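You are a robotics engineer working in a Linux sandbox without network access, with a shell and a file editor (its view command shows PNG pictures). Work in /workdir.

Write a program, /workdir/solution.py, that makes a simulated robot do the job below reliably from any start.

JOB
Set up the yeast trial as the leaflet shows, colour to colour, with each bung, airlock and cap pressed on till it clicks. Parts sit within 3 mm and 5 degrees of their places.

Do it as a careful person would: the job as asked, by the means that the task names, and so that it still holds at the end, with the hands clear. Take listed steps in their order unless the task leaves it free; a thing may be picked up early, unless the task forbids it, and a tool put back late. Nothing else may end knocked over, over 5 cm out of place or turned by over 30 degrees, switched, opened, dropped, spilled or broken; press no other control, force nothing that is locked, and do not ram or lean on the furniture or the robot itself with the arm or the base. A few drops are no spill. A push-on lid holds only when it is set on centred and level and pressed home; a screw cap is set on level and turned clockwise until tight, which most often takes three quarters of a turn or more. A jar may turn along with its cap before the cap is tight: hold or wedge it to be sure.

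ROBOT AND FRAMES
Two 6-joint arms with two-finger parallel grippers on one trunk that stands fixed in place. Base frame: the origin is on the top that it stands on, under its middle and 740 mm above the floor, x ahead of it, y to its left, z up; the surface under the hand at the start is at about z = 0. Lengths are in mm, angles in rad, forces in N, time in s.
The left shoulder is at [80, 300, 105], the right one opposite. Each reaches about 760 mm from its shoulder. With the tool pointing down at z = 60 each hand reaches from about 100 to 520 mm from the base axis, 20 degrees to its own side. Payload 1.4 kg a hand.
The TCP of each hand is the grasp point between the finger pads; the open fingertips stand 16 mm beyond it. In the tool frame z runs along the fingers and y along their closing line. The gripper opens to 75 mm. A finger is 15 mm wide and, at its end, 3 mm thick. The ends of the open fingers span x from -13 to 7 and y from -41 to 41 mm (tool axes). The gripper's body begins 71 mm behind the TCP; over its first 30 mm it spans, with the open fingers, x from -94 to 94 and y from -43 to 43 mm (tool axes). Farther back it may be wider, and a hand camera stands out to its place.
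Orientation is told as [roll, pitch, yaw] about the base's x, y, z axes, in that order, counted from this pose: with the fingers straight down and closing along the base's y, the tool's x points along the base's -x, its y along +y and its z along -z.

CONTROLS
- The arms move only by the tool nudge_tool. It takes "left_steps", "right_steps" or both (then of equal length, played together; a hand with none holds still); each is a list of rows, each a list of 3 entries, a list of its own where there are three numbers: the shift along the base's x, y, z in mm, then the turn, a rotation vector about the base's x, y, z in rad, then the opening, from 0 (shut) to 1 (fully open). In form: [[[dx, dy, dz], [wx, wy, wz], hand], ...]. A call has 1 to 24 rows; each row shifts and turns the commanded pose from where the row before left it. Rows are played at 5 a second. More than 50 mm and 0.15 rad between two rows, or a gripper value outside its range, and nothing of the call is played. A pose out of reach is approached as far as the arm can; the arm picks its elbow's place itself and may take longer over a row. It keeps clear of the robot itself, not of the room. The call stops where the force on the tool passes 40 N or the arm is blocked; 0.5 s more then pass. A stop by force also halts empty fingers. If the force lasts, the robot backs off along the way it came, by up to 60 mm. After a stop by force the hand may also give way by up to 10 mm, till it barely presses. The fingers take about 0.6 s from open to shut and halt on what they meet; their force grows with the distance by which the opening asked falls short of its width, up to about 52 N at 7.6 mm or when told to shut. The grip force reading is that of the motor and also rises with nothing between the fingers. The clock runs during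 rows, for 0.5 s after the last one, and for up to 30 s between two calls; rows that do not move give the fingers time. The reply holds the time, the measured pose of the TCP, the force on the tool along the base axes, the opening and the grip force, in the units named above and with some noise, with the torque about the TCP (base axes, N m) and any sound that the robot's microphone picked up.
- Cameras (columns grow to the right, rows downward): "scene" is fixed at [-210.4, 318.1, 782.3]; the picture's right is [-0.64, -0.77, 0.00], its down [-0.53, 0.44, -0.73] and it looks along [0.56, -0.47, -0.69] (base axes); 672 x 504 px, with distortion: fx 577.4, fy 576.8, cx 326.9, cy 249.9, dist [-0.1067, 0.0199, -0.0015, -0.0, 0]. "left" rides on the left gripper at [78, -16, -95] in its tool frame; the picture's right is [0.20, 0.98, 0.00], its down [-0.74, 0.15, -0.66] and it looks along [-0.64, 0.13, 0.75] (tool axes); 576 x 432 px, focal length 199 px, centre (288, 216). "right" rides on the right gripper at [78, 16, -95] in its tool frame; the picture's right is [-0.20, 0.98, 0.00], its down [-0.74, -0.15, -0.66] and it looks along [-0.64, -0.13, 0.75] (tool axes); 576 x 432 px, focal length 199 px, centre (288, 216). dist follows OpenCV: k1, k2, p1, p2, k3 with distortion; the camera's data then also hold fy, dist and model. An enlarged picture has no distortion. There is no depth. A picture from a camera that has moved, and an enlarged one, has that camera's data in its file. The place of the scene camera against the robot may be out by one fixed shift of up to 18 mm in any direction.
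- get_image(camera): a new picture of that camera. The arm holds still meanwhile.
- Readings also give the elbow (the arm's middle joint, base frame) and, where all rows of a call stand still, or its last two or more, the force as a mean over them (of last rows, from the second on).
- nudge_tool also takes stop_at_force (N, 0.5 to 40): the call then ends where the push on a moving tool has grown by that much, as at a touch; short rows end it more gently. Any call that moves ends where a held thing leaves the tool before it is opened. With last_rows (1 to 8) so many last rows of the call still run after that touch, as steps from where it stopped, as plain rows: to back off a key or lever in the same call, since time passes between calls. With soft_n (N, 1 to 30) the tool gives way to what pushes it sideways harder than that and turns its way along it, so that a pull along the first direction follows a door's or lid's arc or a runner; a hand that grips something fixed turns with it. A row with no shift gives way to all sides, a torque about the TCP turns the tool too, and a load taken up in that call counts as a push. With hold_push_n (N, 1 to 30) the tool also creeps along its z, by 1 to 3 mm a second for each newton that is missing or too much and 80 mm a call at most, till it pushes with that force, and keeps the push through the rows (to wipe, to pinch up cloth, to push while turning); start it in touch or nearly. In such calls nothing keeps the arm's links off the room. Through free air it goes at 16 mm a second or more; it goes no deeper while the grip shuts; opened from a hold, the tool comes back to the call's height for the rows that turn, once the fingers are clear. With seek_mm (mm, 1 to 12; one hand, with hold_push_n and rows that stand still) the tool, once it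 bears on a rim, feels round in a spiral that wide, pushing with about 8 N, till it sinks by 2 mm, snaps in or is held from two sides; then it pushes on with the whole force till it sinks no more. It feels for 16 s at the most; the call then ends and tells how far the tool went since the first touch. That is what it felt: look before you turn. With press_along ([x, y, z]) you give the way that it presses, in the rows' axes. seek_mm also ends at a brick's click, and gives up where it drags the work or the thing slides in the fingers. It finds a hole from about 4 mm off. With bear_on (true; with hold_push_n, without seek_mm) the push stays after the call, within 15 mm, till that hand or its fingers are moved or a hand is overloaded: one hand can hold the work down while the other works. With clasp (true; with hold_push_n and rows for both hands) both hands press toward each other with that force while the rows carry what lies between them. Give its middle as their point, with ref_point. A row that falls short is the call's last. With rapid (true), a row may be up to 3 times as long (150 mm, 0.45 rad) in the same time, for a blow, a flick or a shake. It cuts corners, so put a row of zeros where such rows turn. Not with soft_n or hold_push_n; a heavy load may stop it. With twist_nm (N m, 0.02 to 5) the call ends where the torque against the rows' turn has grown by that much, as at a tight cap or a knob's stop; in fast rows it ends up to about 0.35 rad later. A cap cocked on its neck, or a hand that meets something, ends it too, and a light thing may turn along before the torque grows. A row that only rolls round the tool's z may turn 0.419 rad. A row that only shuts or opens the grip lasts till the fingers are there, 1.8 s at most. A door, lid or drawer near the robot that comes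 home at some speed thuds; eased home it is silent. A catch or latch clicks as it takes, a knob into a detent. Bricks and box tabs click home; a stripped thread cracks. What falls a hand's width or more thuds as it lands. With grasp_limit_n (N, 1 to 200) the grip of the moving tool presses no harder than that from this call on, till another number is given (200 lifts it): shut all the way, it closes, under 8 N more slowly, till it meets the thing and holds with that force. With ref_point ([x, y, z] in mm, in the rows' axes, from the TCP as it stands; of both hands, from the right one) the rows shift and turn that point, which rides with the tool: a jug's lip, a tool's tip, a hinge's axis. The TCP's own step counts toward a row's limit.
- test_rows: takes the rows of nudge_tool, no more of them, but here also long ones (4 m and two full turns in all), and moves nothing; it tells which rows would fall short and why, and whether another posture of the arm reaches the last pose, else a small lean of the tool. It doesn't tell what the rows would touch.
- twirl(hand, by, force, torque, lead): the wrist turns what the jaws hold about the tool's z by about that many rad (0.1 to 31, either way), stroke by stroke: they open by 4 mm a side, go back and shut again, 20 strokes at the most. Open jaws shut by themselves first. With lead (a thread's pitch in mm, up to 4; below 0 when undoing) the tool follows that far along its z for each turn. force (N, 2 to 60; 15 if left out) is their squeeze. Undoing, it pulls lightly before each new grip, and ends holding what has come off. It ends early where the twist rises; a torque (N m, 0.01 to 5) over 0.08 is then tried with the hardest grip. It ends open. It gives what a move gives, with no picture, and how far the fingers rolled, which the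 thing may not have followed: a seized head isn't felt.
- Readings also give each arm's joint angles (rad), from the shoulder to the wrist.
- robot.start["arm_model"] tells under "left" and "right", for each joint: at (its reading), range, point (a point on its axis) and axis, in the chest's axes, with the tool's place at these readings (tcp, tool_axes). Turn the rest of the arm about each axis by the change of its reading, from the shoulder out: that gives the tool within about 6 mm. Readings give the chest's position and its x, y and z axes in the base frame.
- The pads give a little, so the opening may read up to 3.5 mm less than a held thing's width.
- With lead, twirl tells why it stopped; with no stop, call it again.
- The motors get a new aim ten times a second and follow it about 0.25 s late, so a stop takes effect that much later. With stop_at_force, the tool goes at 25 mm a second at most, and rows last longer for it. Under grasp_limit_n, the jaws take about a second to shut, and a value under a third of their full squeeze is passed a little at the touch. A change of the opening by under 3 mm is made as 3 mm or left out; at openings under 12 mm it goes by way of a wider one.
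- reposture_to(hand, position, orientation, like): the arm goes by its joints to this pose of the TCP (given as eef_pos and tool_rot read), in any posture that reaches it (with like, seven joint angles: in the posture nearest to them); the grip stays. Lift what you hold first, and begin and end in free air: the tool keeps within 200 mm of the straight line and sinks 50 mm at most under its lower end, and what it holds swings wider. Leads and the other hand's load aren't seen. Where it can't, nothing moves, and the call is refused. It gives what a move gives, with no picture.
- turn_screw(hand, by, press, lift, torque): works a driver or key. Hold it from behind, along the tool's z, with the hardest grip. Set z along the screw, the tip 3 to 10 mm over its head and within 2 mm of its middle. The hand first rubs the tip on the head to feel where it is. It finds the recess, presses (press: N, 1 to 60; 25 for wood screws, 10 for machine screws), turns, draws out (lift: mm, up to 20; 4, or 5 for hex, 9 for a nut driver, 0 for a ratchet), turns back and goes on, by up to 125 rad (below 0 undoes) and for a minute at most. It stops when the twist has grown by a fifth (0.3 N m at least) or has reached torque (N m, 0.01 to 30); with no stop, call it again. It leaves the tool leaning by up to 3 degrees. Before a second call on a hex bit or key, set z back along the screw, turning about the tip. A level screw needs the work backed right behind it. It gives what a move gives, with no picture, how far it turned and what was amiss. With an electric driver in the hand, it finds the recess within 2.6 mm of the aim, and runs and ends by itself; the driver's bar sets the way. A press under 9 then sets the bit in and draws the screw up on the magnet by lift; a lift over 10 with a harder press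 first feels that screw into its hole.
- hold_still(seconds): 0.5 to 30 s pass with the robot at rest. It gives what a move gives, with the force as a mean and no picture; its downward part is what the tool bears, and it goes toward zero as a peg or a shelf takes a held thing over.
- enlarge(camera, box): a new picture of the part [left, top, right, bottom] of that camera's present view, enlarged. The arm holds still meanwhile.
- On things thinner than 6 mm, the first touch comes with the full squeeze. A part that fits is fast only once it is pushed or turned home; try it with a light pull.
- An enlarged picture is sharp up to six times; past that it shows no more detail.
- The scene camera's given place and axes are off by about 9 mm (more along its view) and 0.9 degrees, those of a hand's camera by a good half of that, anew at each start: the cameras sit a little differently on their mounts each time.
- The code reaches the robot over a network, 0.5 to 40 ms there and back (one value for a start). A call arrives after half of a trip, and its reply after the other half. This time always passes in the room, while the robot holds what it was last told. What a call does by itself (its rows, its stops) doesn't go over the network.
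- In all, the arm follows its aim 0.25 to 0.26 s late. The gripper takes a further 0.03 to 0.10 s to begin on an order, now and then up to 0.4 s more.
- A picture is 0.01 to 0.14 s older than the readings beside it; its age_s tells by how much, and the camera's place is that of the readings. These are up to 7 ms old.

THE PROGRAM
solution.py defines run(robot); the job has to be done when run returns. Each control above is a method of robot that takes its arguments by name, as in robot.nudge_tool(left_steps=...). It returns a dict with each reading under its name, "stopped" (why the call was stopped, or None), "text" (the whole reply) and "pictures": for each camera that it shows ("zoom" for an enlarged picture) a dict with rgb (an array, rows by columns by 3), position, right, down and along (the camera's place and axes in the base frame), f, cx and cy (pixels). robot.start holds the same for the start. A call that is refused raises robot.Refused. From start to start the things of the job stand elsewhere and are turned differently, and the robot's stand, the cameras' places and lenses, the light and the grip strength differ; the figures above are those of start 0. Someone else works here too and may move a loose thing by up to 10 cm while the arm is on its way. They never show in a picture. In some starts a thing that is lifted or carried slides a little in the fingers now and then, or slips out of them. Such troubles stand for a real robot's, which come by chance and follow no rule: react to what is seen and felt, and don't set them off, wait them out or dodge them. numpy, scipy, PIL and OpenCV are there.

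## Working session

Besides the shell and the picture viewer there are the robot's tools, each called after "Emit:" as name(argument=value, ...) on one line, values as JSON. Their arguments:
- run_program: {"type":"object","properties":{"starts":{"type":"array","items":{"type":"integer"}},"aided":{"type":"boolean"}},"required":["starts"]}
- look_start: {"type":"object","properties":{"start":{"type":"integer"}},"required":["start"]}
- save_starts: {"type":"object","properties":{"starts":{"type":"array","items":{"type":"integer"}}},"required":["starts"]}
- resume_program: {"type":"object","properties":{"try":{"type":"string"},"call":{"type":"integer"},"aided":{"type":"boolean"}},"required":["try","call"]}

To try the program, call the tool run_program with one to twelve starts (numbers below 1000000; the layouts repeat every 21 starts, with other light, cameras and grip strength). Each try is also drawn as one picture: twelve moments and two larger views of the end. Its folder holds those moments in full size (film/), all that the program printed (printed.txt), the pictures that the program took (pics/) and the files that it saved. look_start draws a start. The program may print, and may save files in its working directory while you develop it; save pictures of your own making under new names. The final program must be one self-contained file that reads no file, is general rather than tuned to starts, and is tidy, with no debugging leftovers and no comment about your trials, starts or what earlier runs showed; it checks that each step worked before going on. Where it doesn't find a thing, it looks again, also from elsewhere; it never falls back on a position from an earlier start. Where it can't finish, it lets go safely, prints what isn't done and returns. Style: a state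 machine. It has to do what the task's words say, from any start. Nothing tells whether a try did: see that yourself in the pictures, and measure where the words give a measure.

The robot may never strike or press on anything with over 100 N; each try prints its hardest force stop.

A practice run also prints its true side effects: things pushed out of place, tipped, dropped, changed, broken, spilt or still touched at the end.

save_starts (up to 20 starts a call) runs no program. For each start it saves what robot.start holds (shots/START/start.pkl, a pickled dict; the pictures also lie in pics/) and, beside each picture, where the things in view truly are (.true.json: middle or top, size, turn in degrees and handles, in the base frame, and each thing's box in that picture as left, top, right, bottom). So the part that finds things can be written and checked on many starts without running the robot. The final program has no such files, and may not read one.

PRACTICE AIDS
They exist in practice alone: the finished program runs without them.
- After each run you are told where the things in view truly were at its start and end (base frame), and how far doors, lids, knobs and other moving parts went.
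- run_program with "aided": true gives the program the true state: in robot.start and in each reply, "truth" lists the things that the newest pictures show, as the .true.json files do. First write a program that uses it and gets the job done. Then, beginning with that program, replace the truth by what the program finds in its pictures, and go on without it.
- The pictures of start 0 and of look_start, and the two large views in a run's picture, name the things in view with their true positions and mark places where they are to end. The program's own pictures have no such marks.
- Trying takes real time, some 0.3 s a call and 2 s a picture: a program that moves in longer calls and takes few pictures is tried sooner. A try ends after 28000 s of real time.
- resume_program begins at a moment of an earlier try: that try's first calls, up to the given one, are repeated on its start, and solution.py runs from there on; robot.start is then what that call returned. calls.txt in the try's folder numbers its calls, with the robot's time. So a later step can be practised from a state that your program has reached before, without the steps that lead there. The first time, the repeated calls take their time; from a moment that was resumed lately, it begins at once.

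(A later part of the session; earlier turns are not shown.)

```bash
cd /workdir && cat m/c_things.py m/d_view.py
```

```text
# ---------------------------------------------------------------- the things

COLOURS = ('red', 'yellow', 'blue')
KINDS = ('bottle', 'bung', 'airlock', 'cap')


def rings(*profile):
    """Points on circles (radius, height) about z."""
    around = np.linspace(0, 2 * np.pi, 48, endpoint=False)
    return np.vstack([np.c_[r * np.cos(around), r * np.sin(around), np.full(48, z)]
                      for r, z in profile])


def block(long, wide, high):
    return np.array(list(itertools.product((-long / 2, long / 2), (-wide / 2, wide / 2), (0, high))))


@dataclass
class Shape:
    """A kind of thing, in its own frame: z is up when it is in its place, from its lowest point."""
    solids: list            # (bottom, top, half length, half width, radius)
    coloured: list          # convex pieces that show its colour
    middle: float           # the height of the middle of these
    width: float = 0.0      # between the pads
    grips: tuple = ()       # (height on the axis, x and z of that point in the tool's frame)
    sinks: float = 0.0      # how far it goes into or over its seat
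    squeeze: float = 0.0    # the force to hold it with
    soft: bool = False      # whether it gives between the fingers

    @property
    def height(self):
        return max(solid[1] for solid in self.solids)


def drums(*stack):
    return [(bottom, top, 0, 0, radius) for bottom, top, radius in stack]


SHAPES = {
    'bottle': Shape(drums((0, 96, 28), (96, 102, 25.5), (102, 107, 21), (107, 128, 17)),
                    [rings((28.2, 42), (28.2, 79))], 60, 34, ((119, -1, 7),), 32, 50),
    'bung': Shape(drums((0, 14, 13), (14, 28, 19)),
                  [rings((19, 14), (19, 28)), rings((11.5, 0), (13, 14))], 18, 38,
                  ((22, 0, 10), (19, 0, 12)), 14, 9, True),
    'airlock': Shape(drums((0, 21, 4.5), (21, 27, 12), (27, 88, 17)),
                     [rings((5, 21), (17, 28), (17, 88))], 56, 34,
                     ((58, -1, 6), (76, -1, 8), (38, -1, 8)), 18, 30),
    'cap': Shape(drums((0, 16, 20.4)), [rings((20.4, 0), (20.4, 14.8), (19.2, 16))], 8, 41,
                 ((10, 1, 12), (6, 1, 12)), 12, 8, True),
    'rack': Shape([(0, 40, 145, 45, 0), (0, 6, 170, 14, 0)], [block(290, 90, 40)], 20),
    'stand': Shape([(0, 28, 85, 25, 0)], [block(170, 50, 28)], 14),
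    'leaflet': Shape([(-170, 0, 153, 225, 0)], [], 0),
}
LEAFLET_LEAN = 30 * DEG
WELL_PITCH, WELL_RADIUS, WELL_FLOOR = 95.0, 30.0, 8.0


@dataclass(eq=False)
class Thing:
    kind: str
    colour: str
    pose: np.ndarray
    home: bool = False

    def __str__(self):
        return f'{self.colour} {self.kind}'

    @property
    def shape(self):
        return SHAPES[self.kind]

    @property
    def middle(self):
        return self.pose[:3, 3] + self.shape.middle * self.pose[:3, 2]

    def at(self, pose):
        return Thing(self.kind, self.colour, pose)

    def solids(self, padding=0.0):
        return [solid(self.pose @ shift(0, 0, (bottom + top) / 2),
                      (x, y, (top - bottom) / 2), radius, padding)
                for bottom, top, x, y, radius in self.shape.solids]

    def balls(self):
        """Balls (x, y, z, r) along the skin of a round part, in its own frame."""
        return np.vstack([np.c_[rings((radius - 3, z))[::4], np.full(12, 3.0)]
                          for bottom, top, _, _, radius in self.shape.solids
                          for z in np.linspace(bottom + 3, top - 3, int(top - bottom + 22) // 16)])


def solid(pose, half, radius=0.0, padding=0.0):
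    """A box with rounded upright edges, as one row of numbers; a drum is such a box too."""
    return np.r_[pose[:3, 3], pose[:3, :3].ravel(), half, radius, padding]


def gaps(centres, radii, solids):
    """For each set of balls, the narrowest gap to the solids; wide gaps are only bounded."""
    solids = np.array(solids)
    points, radii = centres.reshape(-1, 3), np.broadcast_to(radii, centres.shape[:-1]).ravel()
    sizes = length(solids[:, 12:15] + solids[:, 15:16] * (0.71, 0.71, 0)) + solids[:, 16]
    table = cdist(points, solids[:, :3]) - sizes - radii[:, None]
    i, k = np.nonzero(table < 30)
    near = solids[k]
    local = np.einsum('ni,nij->nj', points[i] - near[:, :3], near[:, 3:12].reshape(-1, 3, 3))
    x, y, z = (np.abs(local) - near[:, 12:15]).T
    across = (np.hypot(np.maximum(x, 0), np.maximum(y, 0)) + np.minimum(np.maximum(x, y), 0)
              - near[:, 15])
    table[i, k] = (np.hypot(np.maximum(across, 0), np.maximum(z, 0))
                   + np.minimum(np.maximum(across, z), 0) - near[:, 16] - radii[i])
    return table.reshape(len(centres), -1).min(1)


def rod(start, end, radius, padding):
    start, end = np.array(start, float), np.array(end, float)
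    return solid(shift((start + end) / 2) @ upended(unit(end - start)),
                 (0, 0, length(end - start) / 2), radius, padding)


TRUNK = [rod((-5, 0, 0), (-5, 0, 110), 55, 8), rod((-10, 0, 90), (-170, 0, 550), 30, 15),
         rod((-125, 0, 560), (-125, 0, 800), 110, 15),
         *(rod((60, y, 0), (60, y, 130), 48, 4) for y in (300, -300)),
         *(solid(shift(60, y, 0), (38, 100, 5), 0, 3) for y in (300, -300))]


# ---------------------------------------------------------------- pictures

# hue from, hue to (degrees) and least saturation, once the table is made grey
TINTS = {'red': (-15, 10.5, 0.36), 'yellow': (40, 62, 0.38), 'blue': (205, 240, 0.3),
         'cork': (10.5, 31, 0.25), 'wood': (27, 44, 0.22)}
WIDE = dict(f=199.1, cx=288.0, cy=216.0, rgb=np.zeros((432, 576, 3), np.uint8))


def sample(image, pixels):
    """Values of an image at places whose pixel centres lie at half numbers."""
    grid = (pixels - 0.5).astype(np.float32)
    return cv2.remap(image, grid[..., 0], grid[..., 1], cv2.INTER_LINEAR,
                     borderMode=cv2.BORDER_REPLICATE).astype(float)


class View:
    """A picture of a hand's camera, with the posture in which it was taken."""

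    def __init__(self, arm, picture, other=None):
        self.arm, self.rgb = arm, picture['rgb']
        self.focal, self.centre = picture['f'], np.array([picture['cx'], picture['cy']])
        self.size = np.array(self.rgb.shape[1::-1])
        self.reading, self.opening = arm.reading, arm.width
        self.reported = camera_pose(picture) if 'along' in picture else arm.reading @ arm.mount
        self.other = (other, other.angles, other.width) if other else None
        self.slack = np.zeros(6)
        self.features, self.matches = None, {}
        self.place()

    def place(self):
        """Works out where the camera was, by the arm's present calibration."""
        self.angles = self.arm.motor_angles(self.reported @ inverse(self.arm.mount))
        self.pose = self.arm.camera(self.angles + self.slack)
        self.eye, self.cache = self.pose[:3, 3], {}

    def project(self, points):
        local = (points - self.eye) @ self.pose[:3, :3]
        depth = np.maximum(local[..., 2], 1.0)
        return local[..., :2] / depth[..., None] * self.focal + self.centre, depth

    def rays(self, pixels):
        flat = (pixels - self.centre) / self.focal
        return unit(np.c_[flat, np.ones(len(flat))] @ self.pose[:3, :3].T)

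    def hidden(self):
        """The pixels that the robot's own arms cover."""
        if 'hidden' not in self.cache:
            mask = np.zeros(self.rgb.shape[:2], np.uint8)
            for arm, angles, opening in filter(None, [(self.arm, self.angles, self.opening),
                                                      self.other]):
                centres, radii = arm.balls(angles, opening)
                pixels, depth = self.project(centres)
                stretch = length(centres - self.eye) / depth
                for k in np.nonzero((depth > radii + 8) & (stretch < 2.5))[0]:
                    size = (radii[k] + 2) * self.focal / depth[k] * np.sqrt(stretch[k])
                    cv2.circle(mask, pixels[k].astype(int).tolist(), int(size), 1, -1)
            self.cache['hidden'] = cv2.morphologyEx(mask, cv2.MORPH_CLOSE, np.ones((9, 9)))
        return self.cache['hidden']

    def shows(self, points, border=3, past_hand=True):
        pixels, depth = self.project(points)
        seen = (depth > 20) & (pixels > border).all(-1) & (pixels < self.size - border).all(-1)
        if past_hand:
            x, y = np.clip(pixels, 0, self.size - 1).astype(int).T
            seen &= self.hidden()[y, x].T == 0
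        return seen

    def tinted(self, tint):
        """The pixels of one of the TINTS."""
        if tint not in self.cache:
            balanced = cv2.GaussianBlur(self.rgb, (0, 0), 0.7) / self.arm.white
            hue, saturation, value = cv2.split(
                cv2.cvtColor(balanced.astype(np.float32), cv2.COLOR_RGB2HSV))
            hue[hue > 300] -= 360
            strong = value * saturation > 12
            for name, (low, high, least) in TINTS.items():
                self.cache[name] = np.packbits((hue >= low) & (hue < high) & (saturation > least)
                                               & strong, axis=1)
        return np.unpackbits(self.cache[tint], axis=1)


def table_white(views):
    """The colour that a camera gives to the table, the largest bright thing in its pictures."""
    pixels = np.vstack([view.rgb[::4, ::4].reshape(-1, 3) for view in views]).astype(float)
    pixels = pixels[pixels.max(1) < 245]
    bright = pixels[pixels.min(1) > np.percentile(pixels.min(1), 80)]
    return np.median(bright / bright.mean(1, keepdims=True), 0)


def outline(thing, pose, view):
    """Points round the coloured part of a thing as a view sees it, and the way out at each."""
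    polygons, squash = [], np.eye(3)
    if thing is view.arm.held and thing.shape.soft:
        across = view.arm.grasp[:3, 1]
        squash -= np.outer(across, across) * max(0, 1 - (view.opening + 0.6) / thing.shape.width)
    for piece in thing.shape.coloured:
        points = apply(pose, piece @ squash)
        if thing.kind == 'bottle':
            facing = ((apply(inverse(pose), view.eye) - piece[:48]) * piece[:48])[:, :2].sum(1) > 0
            arc = np.roll(np.arange(48), -np.argmin(facing))
            order = np.r_[arc[facing[arc]], 48 + arc[facing[arc]][::-1]]
        else:
            order = cv2.convexHull(view.project(points)[0].astype(np.float32), returnPoints=False)
        polygons.append(points[order.ravel()])
    flats = [view.project(polygon)[0] for polygon in polygons]
    points, normals = np.zeros((0, 3)), np.zeros((0, 2))
    for polygon, flat in zip(polygons, flats):
        if len(flat) < 3:
            continue
        sides = np.roll(flat, -1, 0) - flat
        run = np.r_[0, np.cumsum(length(sides))]
        along = np.linspace(0, run[-1], int(np.clip(run[-1] / 2, 12, 160)), endpoint=False)
        side = np.searchsorted(run, along, 'right') - 1
        share = ((along - run[side]) / length(sides)[side])[:, None]
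        spots = polygon[side] * (1 - share) + np.roll(polygon, -1, 0)[side] * share
        sense = np.sign(cv2.contourArea(flat.astype(np.float32), oriented=True))
        outside = np.ones(len(spots), bool)
        for rival in (each.astype(np.float32) for each in flats if each is not flat):
            outside &= [cv2.pointPolygonTest(rival, pixel, True) < -0.5
                        for pixel in view.project(spots)[0].tolist()]
        points = np.vstack([points, spots[outside]])
        normals = np.vstack([normals, sense * unit(sides[side, ::-1] * (1, -1))[outside]])
    return points, normals


def find_edges(view, tint, pixels, normals, reach):
    """How far along each normal the tint ends, in pixels; NaN where it does not."""
    step = max(0.5, reach / 12)
    offsets = step * np.arange(-int(reach / step) - 5, int(reach / step) + 6)
    probes = pixels[:, None] + offsets[:, None] * normals[:, None]
    inside, rgb = sample(view.tinted(tint) * np.uint8(255), probes) / 255, sample(view.rgb, probes)
    contrast = np.pad(length(rgb[:, 2:] - rgb[:, :-2]), ((0, 0), (1, 1)))
    ends = ((inside[:, :-10] + inside[:, 2:-8]) * (2 - inside[:, 8:-2] - inside[:, 10:])) / 4
    worth = (ends > 0.45) * ends * contrast[:, 5:-5] * (1 - 0.4 * np.abs(offsets[5:-5]) / reach)
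    near = worth.argmax(1)[:, None] + np.arange(2, 9)
    weights = np.take_along_axis(contrast, near, 1) ** 2 + 1e-6
    return np.where(worth.max(1) > 3, (offsets[near] * weights).sum(1) / weights.sum(1), np.nan)


def fit(thing, views, spread, reaches=(6, 3, 1.5, 1), pose=None, axes=np.eye(3)):
    """Moves a thing's outline onto the edges in the views.

    spread is how far its middle may be off along, and about, the axes; reaches are how far
    edges are sought in each round. Gives the pose and the share of the outline that was found.
    """
    start = (thing.pose if pose is None else pose) @ shift(0, 0, thing.shape.middle)
    middle, axes = start, np.kron(np.eye(2), axes)
    stiffness = axes * np.maximum(spread, 1e-5) ** -2.0 @ axes.T
    for reach in reaches:
        pose = middle @ shift(0, 0, -thing.shape.middle)
        normal, pull = stiffness, -stiffness @ difference(start, middle)
        found = sought = 0.0
        for view in views:
            points, normals = outline(thing, pose, view)
            seen = view.shows(points, past_hand=thing is not view.arm.held)
            if seen.sum() < 8:
                continue
            pixels, depth = view.project(points[seen])
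            normals, scale = normals[seen], view.focal / depth.mean()
            offsets = find_edges(view, thing.colour, pixels, normals, max(1.5, reach * scale))
            share = seen.mean() / seen.sum()
            found += share * (np.abs(offsets) < max(0.8, 0.7 * scale)).sum()
            sought += share * seen.sum()
            inward = -(normals * (pixels - view.centre)).sum(1) / view.focal
            by_shift = np.c_[normals, inward] @ view.pose[:3, :3].T * (view.focal / depth)[:, None]
            slopes = np.c_[by_shift, np.cross(points[seen] - middle[:3, 3], by_shift)]
            weights = np.nan_to_num(1 / (1 + (offsets / max(0.5, reach * scale / 3)) ** 2) ** 2)
            weights *= 30 * share / max(0.3, 0.1 * scale) ** 2
            normal = normal + slopes.T @ (slopes * weights[:, None])
            pull = pull + slopes.T @ (np.nan_to_num(offsets) * weights)
        middle = moved(middle, np.linalg.solve(normal, pull))
        middle = respun(middle, start) if thing.kind in KINDS else middle
    return middle @ shift(0, 0, -thing.shape.middle), found / max(sought, 0.5)
```

```bash
cd /workdir && cat m/e_calib.py m/f_find.py
```

```text
# ---------------------------------------------------------------- calibration

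SLACK_SPREAD = np.array([0.05, 0.06, 0.06, 0.08, 0.12, 0.12]) * DEG


def find_features(view):
    """Features, found in a conformal copy of the picture so that its rim is not stretched."""
    def flatten(pixels):
        bent = (pixels - (330, 270)) / (3 * view.focal)
        return 2 * bent / (1 - (bent * bent).sum(-1, keepdims=True))

    source = flatten(np.indices((540, 660))[::-1].transpose(1, 2, 0)) * view.focal + view.centre
    grey = sample(np.sqrt(cv2.cvtColor(view.rgb, cv2.COLOR_RGB2GRAY) * np.float32(255)), source)
    hidden = cv2.dilate(view.hidden(), np.ones((21, 21)))
    free = (sample(hidden, source) == 0) & (np.abs(source - view.centre) < view.centre - 4).all(-1)
    sift = cv2.SIFT_create(2000, contrastThreshold=0.012, enable_precise_upscale=True)
    spots, looks = sift.detectAndCompute(grey.astype(np.uint8), free.astype(np.uint8))
    if looks is None:
        return np.zeros((0, 2)), np.zeros((0, 128), np.float32)
    places = flatten(np.array([spot.pt for spot in spots]))
    return places, np.sqrt(looks / looks.sum(1, keepdims=True))


def match(first, second):
    """Pairs of indices of the features that two views have in common."""
    (places_a, looks_a), (places_b, looks_b) = first.features, second.features
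    none = np.zeros((0, 2), int)
    if min(len(looks_a), len(looks_b)) < 20 or first.pose[:3, 2] @ second.pose[:3, 2] < 0.1:
        return none
    alike = looks_a @ looks_b.T
    a, b = np.arange(len(alike)), alike.argmax(1)
    best, mutual = alike[a, b], alike.argmax(0)[b] == a
    alike[a, b] = 0
    pairs = np.c_[a, b][mutual & (1 - best < 0.58 * (1 - alike.max(1)))]
    rays_a, rays_b = (view.rays(places[pairs[:, k]] * view.focal + view.centre)
                      for k, (view, places) in enumerate([(first, places_a), (second, places_b)]))
    between = second.eye - first.eye
    pairs = pairs[np.abs(np.cross(rays_a, rays_b) @ between) < 0.15 * length(between) + 15]
    if len(pairs) < 16:
        return none
    _, good = cv2.findEssentialMat(places_a[pairs[:, 0]], places_b[pairs[:, 1]], np.eye(3),
                                   cv2.RANSAC, 0.999, 0.7 / first.focal)
    return none if good is None or good.sum() < 16 else pairs[good[:, 0] > 0]


def find_tracks(views):
    """Sightings of features seen three times or more: which view, which feature, and where."""
    for view in views:
        view.features = view.features or find_features(view)
    counts = [len(view.features[0]) for view in views]
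    starts, links = np.cumsum([0] + counts), []
    for (i, first), (j, second) in itertools.combinations(enumerate(views), 2):
        if second not in first.matches:
            first.matches[second] = match(first, second)
        links.append(first.matches[second] + (starts[i], starts[j]))
    links = np.vstack(links)
    graph = sparse.coo_matrix((np.ones(len(links)), links.T), (starts[-1], starts[-1]))
    _, track = connected_components(graph, directed=False)
    seen_in = np.repeat(np.arange(len(views)), counts)
    sightings = np.bincount(track)
    distinct = np.bincount(np.unique(np.c_[track, seen_in], axis=0)[:, 0])
    keep = ((distinct >= 3) & (sightings == distinct))[track]
    places = np.vstack([view.features[0] for view in views])
    return seen_in[keep], np.unique(track[keep], return_inverse=True)[1], places[keep]


def summed(index, values):
    total = np.zeros((index.max() + 1,) + values.shape[1:])
    np.add.at(total, index, values)
    return total


def triangulate(track, eyes, rays):
    """The point nearest to the rays of each track; a far one where they do not meet ahead."""
    across = np.eye(3) - rays[:, :, None] * rays[:, None]
    points = np.linalg.solve(summed(track, across) + 1e-6 * np.eye(3),
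                             summed(track, across @ eyes[..., None]))[..., 0]
    behind = ((points[track] - eyes) * rays).sum(1) < 60
    points[track[behind]] = (eyes + 1500 * rays)[behind]
    return points


def camera_poses(arms, views, unknowns):
    """Camera poses for the arms' flaws and the views' slack, and how they change with these."""
    count = len(FLAW_USUAL)
    slack = unknowns[2 * count:].reshape(-1, 6)
    poses, slopes = np.zeros((len(views), 4, 4)), np.zeros((len(views), 6, len(unknowns)))
    for n, arm in enumerate(arms):
        own = np.array([k for k, view in enumerate(views) if view.arm is arm])
        angles = np.array([views[k].angles for k in own]) + slack[own]
        flaws = unknowns[n * count:(n + 1) * count]
        poses[own] = arm.camera(angles, flaws)
        for k, step in enumerate(np.eye(count) * 1e-5):
            slopes[own, :, n * count + k] = difference(poses[own], arm.camera(angles, flaws + step))
        for k, step in enumerate(np.eye(6) * 1e-5):
            slopes[own, :, 2 * count + 6 * own + k] = difference(poses[own],
                                                                 arm.camera(angles + step, flaws))
    return poses, slopes.reshape(-1, len(unknowns)) / 1e-5


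def calibrate(arms, views):
    """Fits the arms' flaws to what the views share (bundle adjustment); gives the sure points."""
    seen_in, track, places = find_tracks(views)
    usual = np.r_[FLAW_USUAL, FLAW_USUAL, np.zeros(6 * len(views))]
    stiffness = np.r_[FLAW_SPREAD, FLAW_SPREAD, np.tile(SLACK_SPREAD, len(views))] ** -2.0
    unknowns = np.concatenate([arm.flaws for arm in arms] + [view.slack for view in views])
    focal, points = views[0].focal, None

    def spread_out(blocks, index):
        return sparse.bsr_matrix((blocks, index, np.arange(len(index) + 1))).tocsr()

    for step in range(24):
        poses, slopes = camera_poses(arms, views, unknowns)
        axes, eyes = poses[seen_in, :3, :3], poses[seen_in, :3, 3]
        if step in (0, 6, 12):
            rays = (axes @ np.c_[places, np.ones(len(places))][..., None])[..., 0]
            points = triangulate(track, eyes, unit(rays))
        sight = points[track] - eyes
        local = (sight[:, None] @ axes)[:, 0]
        depth = np.maximum(local[:, 2:], 20)
        flat = local[:, :2] / depth
        miss = length(flat - places) * focal
        weight = (local[:, 2] > 20) / np.hypot(1, miss / max(0.5, 12 * 0.75**step)) / 0.4 * focal
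        by_point = ((axes[:, :, :2] - axes[:, :, 2:] * flat[:, None]).transpose(0, 2, 1)
                    * (weight[:, None] / depth)[..., None])
        by_camera = np.concatenate([-by_point, np.cross(by_point, sight[:, None])], 2)
        error = ((flat - places) * weight[:, None]).ravel()
        curvature = summed(track, by_point.transpose(0, 2, 1) @ by_point)
        damping = 1e-7 + 1e-5 * np.trace(curvature, axis1=1, axis2=2)
        doubt = np.linalg.inv(curvature + damping[:, None, None] * np.eye(3))
        on_points, on_cameras = spread_out(by_point, track), spread_out(by_camera, seen_in)
        freed, coupling = spread_out(doubt, np.arange(len(doubt))), on_cameras.T @ on_points
        used = slopes[:on_cameras.shape[1]]
        reduced = (on_cameras.T @ on_cameras - coupling @ freed @ coupling.T).toarray()
        pull = on_cameras.T @ error - coupling @ (freed @ (on_points.T @ error))
        change = -np.linalg.solve(used.T @ reduced @ used + np.diag(stiffness),
                                  used.T @ pull + stiffness * (unknowns - usual))
        points -= (freed @ (on_points.T @ error + coupling.T @ (used @ change))).reshape(-1, 3)
        unknowns += change
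    arms[0].flaws, arms[1].flaws, slack = np.split(unknowns, [len(FLAW_USUAL), 2 * len(FLAW_USUAL)])
    for view, own in zip(views, slack.reshape(-1, 6)):
        view.slack = own
        view.place()
    log('BA', len(views), len(points), np.median(miss).round(2), (miss < 1).mean().round(2), np.bincount(seen_in[miss < 1]).tolist())  # DEV
    sure = (np.bincount(track, miss < 1) >= 3) & (np.trace(doubt, axis1=1, axis2=2) < 16)
    return points[sure]


# ---------------------------------------------------------------- finding things

ON_TABLE = np.array([30, 30, 2, 0, 0, 0.5])
ANYHOW = np.array([30, 30, 30, 0.5, 0.5, 0.5])
SEARCH = (16, 12, 8, 5, 3, 1.5, 1)
REACH = 800.0


def table_grid(step):
    x, y = np.meshgrid(np.arange(-80, 860, step), np.arange(-800, 600, step))
    return np.stack([x, y, 0 * x], -1).astype(float)


def in_reach(points):
    return np.hypot(points[..., 0] - 60, np.abs(points[..., 1]) - 300) < REACH


def find_leaflet(points):
    """The leaflet, as the leaning plane that holds the most features."""
    points = points[in_reach(points) & (points[:, 2] > 15) & (points[:, 2] < CEILING)]
    best = (0, None, None)
    for yaw in np.arange(-120, 120, 0.5) * DEG:
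        face = turn(2, yaw) @ turn(1, LEAFLET_LEAN - np.pi / 2)
        local = points @ face[:3, :3]
        alike = np.abs(local[:, 2] - local[:, 2:]) < 3
        if alike.size and alike.sum(1).max() > best[0]:
            best = (alike.sum(1).max(), face, local[alike[alike.sum(1).argmax()]])
    count, face, local = best
    if count < 15:
        return None
    local = local[np.abs(local[:, 1] - np.median(local[:, 1])) < 420]
    low, high = np.sort(local[:, 1])[[1, -2]]
    depth = np.median(local[:, 2])
    centre = ((CEILING / 2 - 9 - face[2, 2] * depth) / face[2, 0], (low + high) / 2, depth)
    log('leaflet', count, round(high - low))  # DEV
    return Thing('leaflet', 'white', face @ shift(centre))


def best_views(thing, views, count):
    """The views in which most of a thing's colour shows where the thing is thought to be."""
    worth = np.zeros(len(views))
    for k, view in enumerate(views):
        if view.shows(thing.middle[None], past_hand=False)[0]:
            points, normals = outline(thing, thing.pose, view)
            pixels, depth = view.project(points)
            if len(points):
                inside = pixels - normals * 5 * view.focal / depth.mean()
                coloured = view.shows(points) * sample(view.tinted(thing.colour), inside[None])[0]
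                worth[k] = coloured.mean() ** 2 * cv2.contourArea(pixels.astype(np.float32)) ** 0.4
    return [views[k] for k in np.argsort(-worth)[:count] if worth[k] > 0.08 * worth.max()]


def find_block(kind, tint, views, taken=()):
    """The rack or the stand, as the place where the views agree that its top face lies."""
    _, high, long, wide, _ = SHAPES[kind].solids[0]
    grid = table_grid(5) + high * UP
    votes, voters = np.zeros((2,) + grid.shape[:2])
    for view in views:
        seen = view.shows(grid.reshape(-1, 3)).reshape(votes.shape) & in_reach(grid)
        votes += seen * sample(view.tinted(tint), view.project(grid)[0])
        voters += seen
    agreed = (votes / (voters + 0.5)) ** 2
    for thing in taken:
        local = np.abs(apply(inverse(thing.pose), grid))
        agreed[(local[..., :2] < np.add(thing.shape.solids[0][2:4], 8)).all(-1)] = 0
    best, around = (0.0, None), np.indices((81, 81))[::-1].transpose(1, 2, 0) * 5.0 - 200
    for yaw in np.arange(0, 180, 3) * DEG:
        beyond = (np.abs(around @ turn(2, yaw)[:2, :2]) - (long, wide)).max(-1)
        score = cv2.filter2D(agreed, -1, ((beyond < 0) * 2.0 - (beyond < 15)) / (beyond < 0).sum())
        if score.max() > best[0]:
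            best = (score.max(), shift(*grid.reshape(-1, 3)[score.argmax(), :2], 0) @ turn(2, yaw))
    if best[0] < 0.12:
        return None
    thing = Thing(kind, tint, best[1])
    thing.pose, score = fit(thing, best_views(thing, views, 10), ON_TABLE, SEARCH[2:])
    log(kind, round(best[0], 2), round(score, 2))  # DEV
    return thing


def find_wells(rack, views):
    """The pose of a bottle in each well, by the colour of the label in front of the well."""
    places = (-WELL_PITCH, 0, WELL_PITCH)
    votes = np.zeros((3, 3))
    for (k, place), side, view in itertools.product(enumerate(places), (-1, 1), views):
        face = side * rack.shape.solids[0][3]
        label = apply(rack.pose, np.array([(place + x, face, 21) for x in (-14, -7, 0, 7, 14)]))
        if side * unit(view.eye - label[2]) @ rack.pose[:3, 1] > 0.25 and view.shows(label).all():
            pixels = view.project(label)[0][None]
            votes[k] += [sample(view.tinted(colour), pixels).mean() for colour in COLOURS]
    order = max(itertools.permutations(range(3)), key=lambda order: votes[range(3), order].sum())
    log('labels', votes.round(1).tolist())  # DEV
    if np.sort(votes[range(3), order])[1] < 0.9:
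        return None
    return {COLOURS[colour]: rack.pose @ shift(place, 0, WELL_FLOOR)
            for place, colour in zip(places, order)}


def coloured_spots(views, colour):
    """Places where blobs of a colour, of about the size of a part, meet in several views."""
    blobs = []
    for k, view in enumerate(views):
        mask = cv2.morphologyEx(view.tinted(colour), cv2.MORPH_CLOSE, np.ones((3, 3)))
        _, _, stats, centres = cv2.connectedComponentsWithStats(mask)
        for area, ray in zip(stats[1:, 4], view.rays(centres[1:] + 0.5)):
            if area > 20 and ray[2] < 0.1:
                span = np.sqrt(area * (ray @ view.pose[:3, 2]) ** 3) / view.focal
                blobs.append((k, span, *view.eye, *ray))
    if len(blobs) < 2:
        return []
    source, spans, eyes, rays = np.split(np.array(blobs), [1, 2, 5], axis=1)
    pairs = np.argwhere((source < source.T) & (rays @ rays.T < np.cos(6 * DEG)))
    if not len(pairs):
        return []
    points = triangulate(np.arange(pairs.size) // 2, eyes[pairs.ravel()], rays[pairs.ravel()])
    points = points[in_reach(points) & (points[:, 2] > -12) & (points[:, 2] < 240)]
    depth = points @ rays.T - (eyes * rays).sum(1)
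    miss = np.sqrt(np.maximum(cdist(points, eyes) ** 2 - depth**2, 0))
    size = depth * spans.T
    support = np.maximum(1 - (miss / 14) ** 2, 0) * (size > 19) * (size < 62)
    spots = []
    while len(points) and len(spots) < 14 and support.sum(1).max() > 1.2:
        best = support.sum(1).argmax()
        spots.append(points[best])
        support[:, support[best] > 0] = 0
        support[length(points - points[best]) < 28] = 0
    return spots


def resting_height(shape, pose):
    """How high the lowest point of a round part lies."""
    return min(pose[2, 3] + z * pose[2, 2] - solid[4] * np.sin(lean(pose))
               for solid in shape.solids for z in solid[:2])


def guesses(kind, spot, usual):
    """Poses in which a part may be at a spot, each with how far it may be off."""
    shape = SHAPES[kind]
    leans = (90 * (kind == 'airlock'),) if usual else (0, 45, 90, 135, 180)
    for angle in leans:
        for yaw in range(0, 360, 30) if angle % 180 else (0,):
            pose = shift(spot) @ turn(2, yaw * DEG) @ turn(1, angle * DEG) @ shift(0, 0, -shape.middle)
            height = resting_height(shape, pose)
            if usual and abs(height) < 12 + 0.3 * shape.height:
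                yield shift(0, 0, -height) @ pose, ON_TABLE
            elif not usual and height > -18:
                yield pose, ANYHOW


def stem_contrast(airlock, pose, views):
    """How much the place of an airlock's white stem stands out from what is beside it."""
    total = 0.0
    for view in views:
        stem = apply(pose, np.linspace((0, 0, 4), (0, 0, 17), 6))
        aside = 8 * unit(np.cross(pose[:3, 2], view.eye - stem[0]))
        probes = np.array([stem + aside * k for k in (-1, -0.25, 0.25, 1)])
        if view.shows(probes.reshape(-1, 3), past_hand=airlock is not view.arm.held).all():
            grey = sample(view.rgb, view.project(probes)[0]).min(-1).mean(1)
            total += np.clip((grey[1:3].max() - grey[[0, 3]].mean()) / (grey.mean() + 10), -0.1, 0.25)
    return total / max(len(views), 1)


def identify(kind, colour, spot, views, usual):
    """The best fit of a kind of part at a spot: its score and the part."""
    tried, near = [], None
    for pose, spread in guesses(kind, spot, usual):
        part = Thing(kind, colour, pose)
        near = best_views(part, views, 4) if near is None else near
        part.pose, score = fit(part, near, spread, SEARCH[:5])
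        tried.append((score, len(tried), part, spread))
    fits = [(0.0, None)]
    for _, _, part, spread in sorted(tried, reverse=True)[:2]:
        near = best_views(part, views, 5)
        for flip in (0, np.pi) if kind == 'airlock' else (0,):
            middle = shift(0, 0, part.shape.middle)
            pose, score = fit(part, near, spread, pose=part.pose @ middle @ turn(1, flip) @ inverse(middle))
            score += stem_contrast(part, pose, near) if kind == 'airlock' else 0
            fits.append((score * (len(near) > 1), Thing(kind, colour, pose)))
    return max(fits, key=lambda each: each[0])


def find_parts(views, colour, kinds, known):
    """Those parts of these kinds and this colour that the views show, apart from known things."""
    spots, found = coloured_spots(views, colour), []
    for usual in (True, False):
        solids = TRUNK + [each for thing in [*known, *found] for each in thing.solids()
                          if thing.colour == colour or thing.kind not in KINDS]
        free = [spot for spot in spots if gaps(spot[None, None], 0, solids)[0] > 7]
        fits = [identify(kind, colour, spot, views, usual) for spot in free
                for kind in set(kinds) - {part.kind for part in found}]
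        log(colour, usual, [(part.kind, *part.middle.round().tolist(), round(float(score), 2)) for score, part in fits if score > 0.4])  # DEV
        for score, part in sorted(fits, key=lambda each: -each[0]):
            if score > 0.55 and all(part.kind != rival.kind and length(part.middle - rival.middle) > 28
                                    for rival in found):
                found.append(part)
    return found
```

```bash
cd /workdir && cat m/g_plan.py m/h_robot.py m/i_survey.py
```

```text
# ---------------------------------------------------------------- free space

CEILING = 282.0  # nothing on the table is taller
STAND_OFF = 50.0  # the length of the straight way to and from a grasp
JOINT_LEVERS = np.array([500, 450, 350, 220, 170, 110.0])


class World:
    """What is known of the table, and the ways that are free for the arms."""

    def __init__(self, arms):
        self.arms = arms
        self.things, self.wells = {}, None
        self.doubt = CEILING  # below this height there may be things that are not known
        self.random = np.random.default_rng(1)

    def other(self, arm):
        return self.arms[arm is self.arms[0]]

    def parts(self):
        return [thing for thing in self.things.values() if thing.kind in KINDS]

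    def missing(self):
        """The kinds and colours of the parts whose place is not known."""
        return [(kind, colour) for kind in KINDS for colour in COLOURS
                if f'{colour} {kind}' not in self.things]

    def missing_height(self):
        return max((SHAPES[kind].height for kind, _ in self.missing()), default=0)

    def obstacles(self, arm, leave_out=(), parked=False):
        other = self.other(arm)
        centres, radii = other.balls(other.rest if parked else other.angles, OPEN)
        solids = TRUNK + [solid(shift(centre), (0, 0, radius), radius, 25)
                          for k, (centre, radius) in enumerate(zip(centres, radii))
                          if radius > 15 or k % 9 == 0]
        for thing in self.things.values():
            if thing not in leave_out and thing is not arm.held:
                solids += thing.solids(6 if thing.kind == 'leaflet' else 0)
        return solids

    def clearance(self, arm, angles, opening, solids, load=None):
        """The narrowest gap round the arm and its load (a part and its grasp), per posture."""
        result = np.full(len(angles), -99.0)
        valid = np.nonzero(leeway(angles) > 0)[0]
        for some in np.array_split(valid, len(valid) // 200 + 1) if len(valid) else ():
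            centres, radii = arm.balls(angles[some], opening)
            if load:
                part, grasp = load
                balls = part.balls()
                poses = arm.tool(angles[some]) @ inverse(grasp)
                centres = np.concatenate([centres, apply(poses, balls[:, :3])], 1)
                radii = np.r_[radii, balls[:, 3]]
            height = centres[..., 2] - radii
            height -= self.doubt * (length(centres[..., :2] - arm.foot[:2, 3]) + radii > 170)
            height *= np.where(radii < 4, 3, 1)  # fingertips may come closer to the table
            own = length(centres[:, 10:, None] - centres[:, None, :4]) - radii[10:, None] - 60
            result[some] = np.min([gaps(centres, radii, solids), height.min(1), own.min((1, 2)),
                                   centres[..., 0].min(1) + 160], 0)
            if load and part.kind == 'bottle':
                result[some[lean(poses) > max(20 * DEG, lean(part.pose) + 5 * DEG)]] = -99.0
        return result

    def way_out(self, arm, tool, opening, solids, load=None):
        """The best direction for a straight move away from a pose of the tool, or None."""
        ways = unit(np.array([UP - 0.8 * tool[:3, 2], UP, 0.3 * UP - tool[:3, 2]]))
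        steps = np.linspace(0.2, 1, 5) * STAND_OFF
        postures = arm.solve(np.array([shift(way * step) @ tool for way in ways for step in steps]))
        room = self.clearance(arm, postures, opening, solids, load).reshape(3, -1)
        room = np.minimum(room, 60 * leeway(postures).reshape(3, -1) - 1).min(1)
        return ways[np.minimum(room, 6).argmax()] if room.max() > 2 else None

    def route(self, arm, goal, opening):
        """Postures that lead freely from the arm's present one to the goal, or None."""
        solids, load = self.obstacles(arm), arm.held and (arm.held, arm.grasp)
        ends = np.clip([arm.angles, goal], LOWER + 1e-3, UPPER - 1e-3)
        room = self.clearance(arm, ends, opening, solids, load)

        def margin(postures):
            away = cdist(postures * JOINT_LEVERS, ends * JOINT_LEVERS)
            return np.minimum(14, (np.minimum(room, 8) - 1.5 + 0.08 * away).min(1))

        def free(postures):
            return self.clearance(arm, postures, opening, solids, load) > margin(postures)

        def passable(a, b):
            return free(np.linspace(a, b, int(length((b - a) * JOINT_LEVERS) / 12) + 3)).all()

        if passable(*ends):
            return [goal]
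        for count in (500, 2500):
            blend = np.clip(self.random.uniform(-0.3, 1.3, (count, 1)), 0, 1)
            scatter = self.random.normal(size=(count, 6)) * self.random.uniform(0.05, 0.5, (count, 1))
            nodes = ends[0] + blend * (ends[1] - ends[0]) + scatter
            nodes[::2, 3] -= scatter[::2, 1:4].sum(1)
            nodes = np.vstack([ends, nodes[(leeway(nodes) > 0.05) & free(nodes)][:count // 5]])
            costs, checked = cdist(nodes * JOINT_LEVERS, nodes * JOINT_LEVERS) + 40, set()
            for _ in range(count // 3):
                total, before = dijkstra(costs, indices=1, return_predecessors=True)
                if np.isinf(total[0]):
                    break
                path = [0]
                while path[-1] != 1:
                    path.append(before[path[-1]])
                for a, b in set(itertools.pairwise(path)) - checked:
                    if not passable(nodes[a], nodes[b]):
                        costs[a, b] = costs[b, a] = 0
                        break
                    checked.add((a, b))
                else:
                    return list(nodes[path[1:]])
        return None

    def viewpoints(self, arm, targets, count, distance=300.0):
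        """Unlike postures that together give the best sight of the targets, in a handy order."""
        low, high = (-1.7, -0.7, -1.1, -1.3, -1.3, -1.9), (1.7, 1.5, 1.2, 1.4, 1.3, 1.9)
        angles = self.random.uniform(low, high, (8000, 6))
        tools = arm.tool(angles)
        angles = angles[(tools[:, 2, 3] > max(110, self.doubt)) & (tools[:, 2, 2] < 0.1)
                        & (np.abs(tools[:, 1, 3]) < 640)]
        room = self.clearance(arm, angles, OPEN, self.obstacles(arm))
        angles = angles[room > (14 if self.doubt == CEILING else 35)]
        lens, cameras = View(arm, WIDE), arm.camera(angles)
        seen = lens.shows(apply(lens.pose @ inverse(cameras), targets), 25)
        sight = cameras[:, None, :3, 3] - targets
        worth = (seen * np.minimum(1, distance / length(sight)) ** 2
                 * np.clip(1.5 * unit(sight)[..., 2], 0, 1))
        need, novelty, chosen = np.ones(len(targets)), np.ones(len(angles)), []
        for _ in range(count):
            best = np.argmax(worth @ need * novelty)
            chosen.append(angles[best])
            need *= 1 - 0.75 * np.sqrt(worth[best])
            novelty *= 1 - 0.9 * np.exp(-(length((angles - angles[best])[:, 1:]) / 0.9) ** 2)
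            novelty[best] = 0
        tour = [arm.angles]
        while chosen:
            tour.append(chosen.pop(np.argmin(length((chosen - tour[-1]) * JOINT_LEVERS))))
        return tour[1:]


# ---------------------------------------------------------------- moving and looking

class Rig:
    """The robot's controls in terms of the calibrated arms."""

    def __init__(self, robot):
        self.robot = robot
        self.arms = [Arm(name, robot.start) for name in ('left', 'right')]
        self.world = World(self.arms)
        self.clicks = 0

    def play(self, arm, readings, rest=0, **options):
        """Commands these poses, one to a row. Tells whether every row was played."""
        rows = []
        for reading in [*readings, *[readings[-1]] * rest]:
            step = difference(arm.aim, reading)
            parts = int(max(length(step[:3]) / 49, length(step[3:]) / 0.148)) + 1
            rows += [[(step[:3] / parts).tolist(), (step[3:] / parts).tolist(),
                      arm.opening / OPEN]] * parts
            arm.command(reading)
        for first in range(0, len(rows), 24):
            reply = self.robot.nudge_tool(**{arm.name + '_steps': rows[first:first + 24]}, **options)
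            for each in self.arms:
                each.update(reply)
            self.reply = reply  # DEV
            trace(self, arm, reply)  # DEV
            self.clicks += 'click' in reply['text']
            if reply['stopped'] or 'measured one' in reply['text']:
                log('STOP', reply['stopped'], [k for k in reply if k not in self.robot.start and 'mean' not in k and 'allow' not in k])  # DEV
                arm.aim, arm.heading = arm.reading, np.zeros(6)
                return False
        return True

    def sweep(self, arm, postures, pace=1.0):
        """Goes through the postures, easing into and out of each."""
        path = [arm.angles]
        for goal in postures:
            start = path[-1]
            trail = arm.motor_pose(np.linspace(start, goal, 9))
            steps = difference(trail[:-1], trail[1:])
            size = 8 * max(length(steps[:, :3]).max() / 48, length(steps[:, 3:]).max() / 0.145)
            share = np.linspace(0, 1, int(1.3 * size / pace) + 3)[1:, None]
            path += list(start + (goal - start) * (share - 0.3 * np.sin(2 * np.pi * share) / (2 * np.pi)))
        if not self.play(arm, arm.motor_pose(np.array(path[1:])), rest=1):
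            raise Trouble(f'the {arm.name} arm was stopped on its way')

    def travel(self, arm, goal):
        postures = self.world.route(arm, goal, max(arm.opening, arm.width))
        if postures is None:
            raise Trouble(f'the {arm.name} arm finds no free way')
        self.sweep(arm, postures, 0.7 if arm.held else 1.0)

    def follow(self, arm, postures, bias=None, push=0.0, **options):
        """Goes through nearby postures, making up for friction, and pushes down with this force."""
        if not leeway(postures).min() > -3 * DEG:
            raise Trouble(f'the {arm.name} arm cannot reach there')
        steps = np.diff([arm.angles, *postures], axis=0)
        heading = np.where(np.abs(postures[-1] - arm.angles) > DRAG / 2, np.sign(steps), arm.heading)
        aims = postures + (arm.bias() + DRAG * heading if bias is None else bias)
        aims -= arm.yielding(postures, push * UP)
        return self.play(arm, arm.motor_pose(np.clip(aims, LOWER, UPPER)), **options)

    def glide(self, arm, tool, step=10.0, **options):
        """Moves the tool straight to a true pose, by this many millimetres a row."""
        start = arm.tool()
        change = difference(start, tool)
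        count = int(max(length(change[:3]) / step, length(change[3:]) / (0.008 * step))) + 1
        poses = np.array([moved(start, change * (k + 1) / count) for k in range(count)])
        return self.follow(arm, arm.solve(poses), **options)

    def settle(self, arm, tool, point=(0, 0, 0), step=10.0, within=0.8):
        """Brings the tool to a true pose, then trims this point of it with the three big joints."""
        free = self.glide(arm, tool, step)
        if free and length(difference(arm.tool(), tool)[3:]) > 1.2 * DEG:
            free = self.glide(arm, tool, step)
        first = difference(arm.tool(), tool)  # DEV
        for tries in range(8):
            probes = arm.angles + 1e-3 * np.eye(4, 6, -1)
            places = (arm.tool(probes) @ np.r_[point, 1])[:, :3]
            miss = (tool @ np.r_[point, 1])[:3] - places[0]
            if not free or length(miss * (1, 1, 0.7)) < within:
                break
            slopes = (places[1:] - places[0]) / 1e-3
            trim = np.linalg.solve(slopes @ slopes.T + 300 * np.eye(3), slopes @ miss)
            free = self.follow(arm, arm.angles + np.r_[0.8 * trim, 0, 0, 0][None])
        log('   settle', first[:3], first[3:] / DEG, tries, miss, difference(arm.tool(), tool)[3:] / DEG)  # DEV
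        if not free:
            raise Trouble(f'the {arm.name} hand met something')

    def set_fingers(self, arm, opening, **options):
        arm.opening = min(opening, OPEN)
        self.play(arm, [arm.aim], **options)

    def parked(self, arm):
        return np.abs(arm.angles - arm.rest).max() < 0.1

    def park(self, arm):
        if not self.parked(arm):
            self.travel(arm, arm.rest)

    def look(self, arm):
        picture = self.robot.get_image(camera=arm.name)['pictures'][arm.name]
        return View(arm, picture, self.world.other(arm))

    def zoom(self, arm, points):
        """An enlarged view of the points, or None where they lie outside the picture."""
        lens = View(arm, WIDE)
        pixels = lens.project(points[lens.shows(points, past_hand=False)])[0]
        if len(pixels) < len(points) / 2:
            return None
        low, high = pixels.min(0), pixels.max(0)
        half = lens.size / 2 * np.clip(((high - low + 16) / lens.size).max() * 1.15, 1 / 6, 0.9)
        middle = np.clip((low + high) / 2, half, lens.size - half)
        box = np.r_[middle - half, middle + half].round().astype(int).tolist()
        picture = self.robot.enlarge(camera=arm.name, box=box)['pictures']['zoom']
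        return View(arm, picture, self.world.other(arm))


# ---------------------------------------------------------------- the survey

class Survey:
    """Calibrates the arms and fills the world with what stands on the table."""

    def __init__(self, rig):
        self.rig, self.arms, self.world = rig, rig.arms, rig.world
        self.views = []

    def run(self):
        """Looks from above the tallest thing till all is found, then closer."""
        for arm in self.arms:
            self.rig.sweep(arm, [np.r_[arm.angles[0], arm.rest[1:]]])
        table = table_grid(50).reshape(-1, 3)
        for count in (12, 7, 7):
            self.tour(table[table[:, 1] < 500], count, 300)
            if len(self.world.things) == 3 + len(KINDS) * len(COLOURS):
                break
        for _ in range(3):
            if not {'cork rack', 'white leaflet'} <= set(self.world.things):
                raise Trouble('the rack or the leaflet is not to be seen')
            self.world.doubt = self.world.missing_height()
            labels = apply(self.world.things['cork rack'].pose, block(2 * WELL_PITCH, 90, 20)[1::2])
            self.tour(np.array([*(part.middle for part in self.world.parts()), *labels]), 10, 200)
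            if self.world.wells:
                return
        raise Trouble("the rack's labels cannot be read")

    def tour(self, targets, count, distance):
        """Each arm looks at the targets on its side from several postures."""
        for arm in sorted(self.arms, key=lambda arm: self.rig.parked(arm)):
            own = targets[(length(targets - arm.foot[:3, 3]) < REACH)
                          & (targets[:, 1] * arm.side > -260)]
            self.rig.park(self.world.other(arm))
            for posture in self.world.viewpoints(arm, own, count, distance):
                try:
                    self.rig.travel(arm, posture)
                except Trouble:
                    continue
                self.views.append(self.rig.look(arm))
        self.find(self.calibrate())

    def calibrate(self):
        for arm in self.arms:
            own = [view for view in self.views if view.arm is arm]
            arm.white = table_white(own)
            arm.mount = moved(arm.mount, np.median(
                [difference(arm.mount, inverse(view.reading) @ view.reported) for view in own], 0))
        for view in self.views:
            view.place()
        return calibrate(self.arms, self.views)

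    def find(self, points):
        """Finds the things anew, after a calibration."""
        leaflet, rack = find_leaflet(points), find_block('rack', 'cork', self.views)
        stand = rack and find_block('stand', 'wood', self.views, [rack])
        found = [thing for thing in (leaflet, rack, stand) if thing]
        for colour in COLOURS:
            found += find_parts(self.views, colour, KINDS, found)
        self.world.things = {str(thing): thing for thing in found}
        self.level(found)
        self.world.wells = rack and find_wells(rack, self.views)

    def level(self, things):
        """Makes the plane that the things stand on z = 0."""
        standing = [thing for thing in things if thing.kind not in ('leaflet', 'airlock')
                    and lean(thing.pose) < 2 * DEG]
        feet = np.array([fit(thing, best_views(thing, self.views, 8), ON_TABLE * (1, 1, 5, 1, 1, 1))
                         [0][:3, 3] for thing in standing]).reshape(-1, 3)
        terms, weights = np.c_[feet[:, 1], -feet[:, 0], np.ones(len(feet))], np.ones(len(feet))
        for _ in range(10):
            plane = np.linalg.solve(terms.T * weights @ terms + np.diag([1e4, 1e4, 0.01]),
                                    terms.T * weights @ -feet[:, 2])
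            weights = 1 / (1 + (terms @ plane + feet[:, 2]) ** 2)
        log('level', plane * [57, 57, 1], (terms @ plane + feet[:, 2]).round(1))  # DEV
        correction = motion([0, 0, plane[2], plane[0], plane[1], 0])
        for arm in self.arms:
            arm.level = correction @ arm.level
        for view in self.views:
            view.place()
        for thing in things:
            thing.pose = shift(apply(correction, thing.pose[:3, 3])[0] - thing.pose[:3, 3]) @ thing.pose
```

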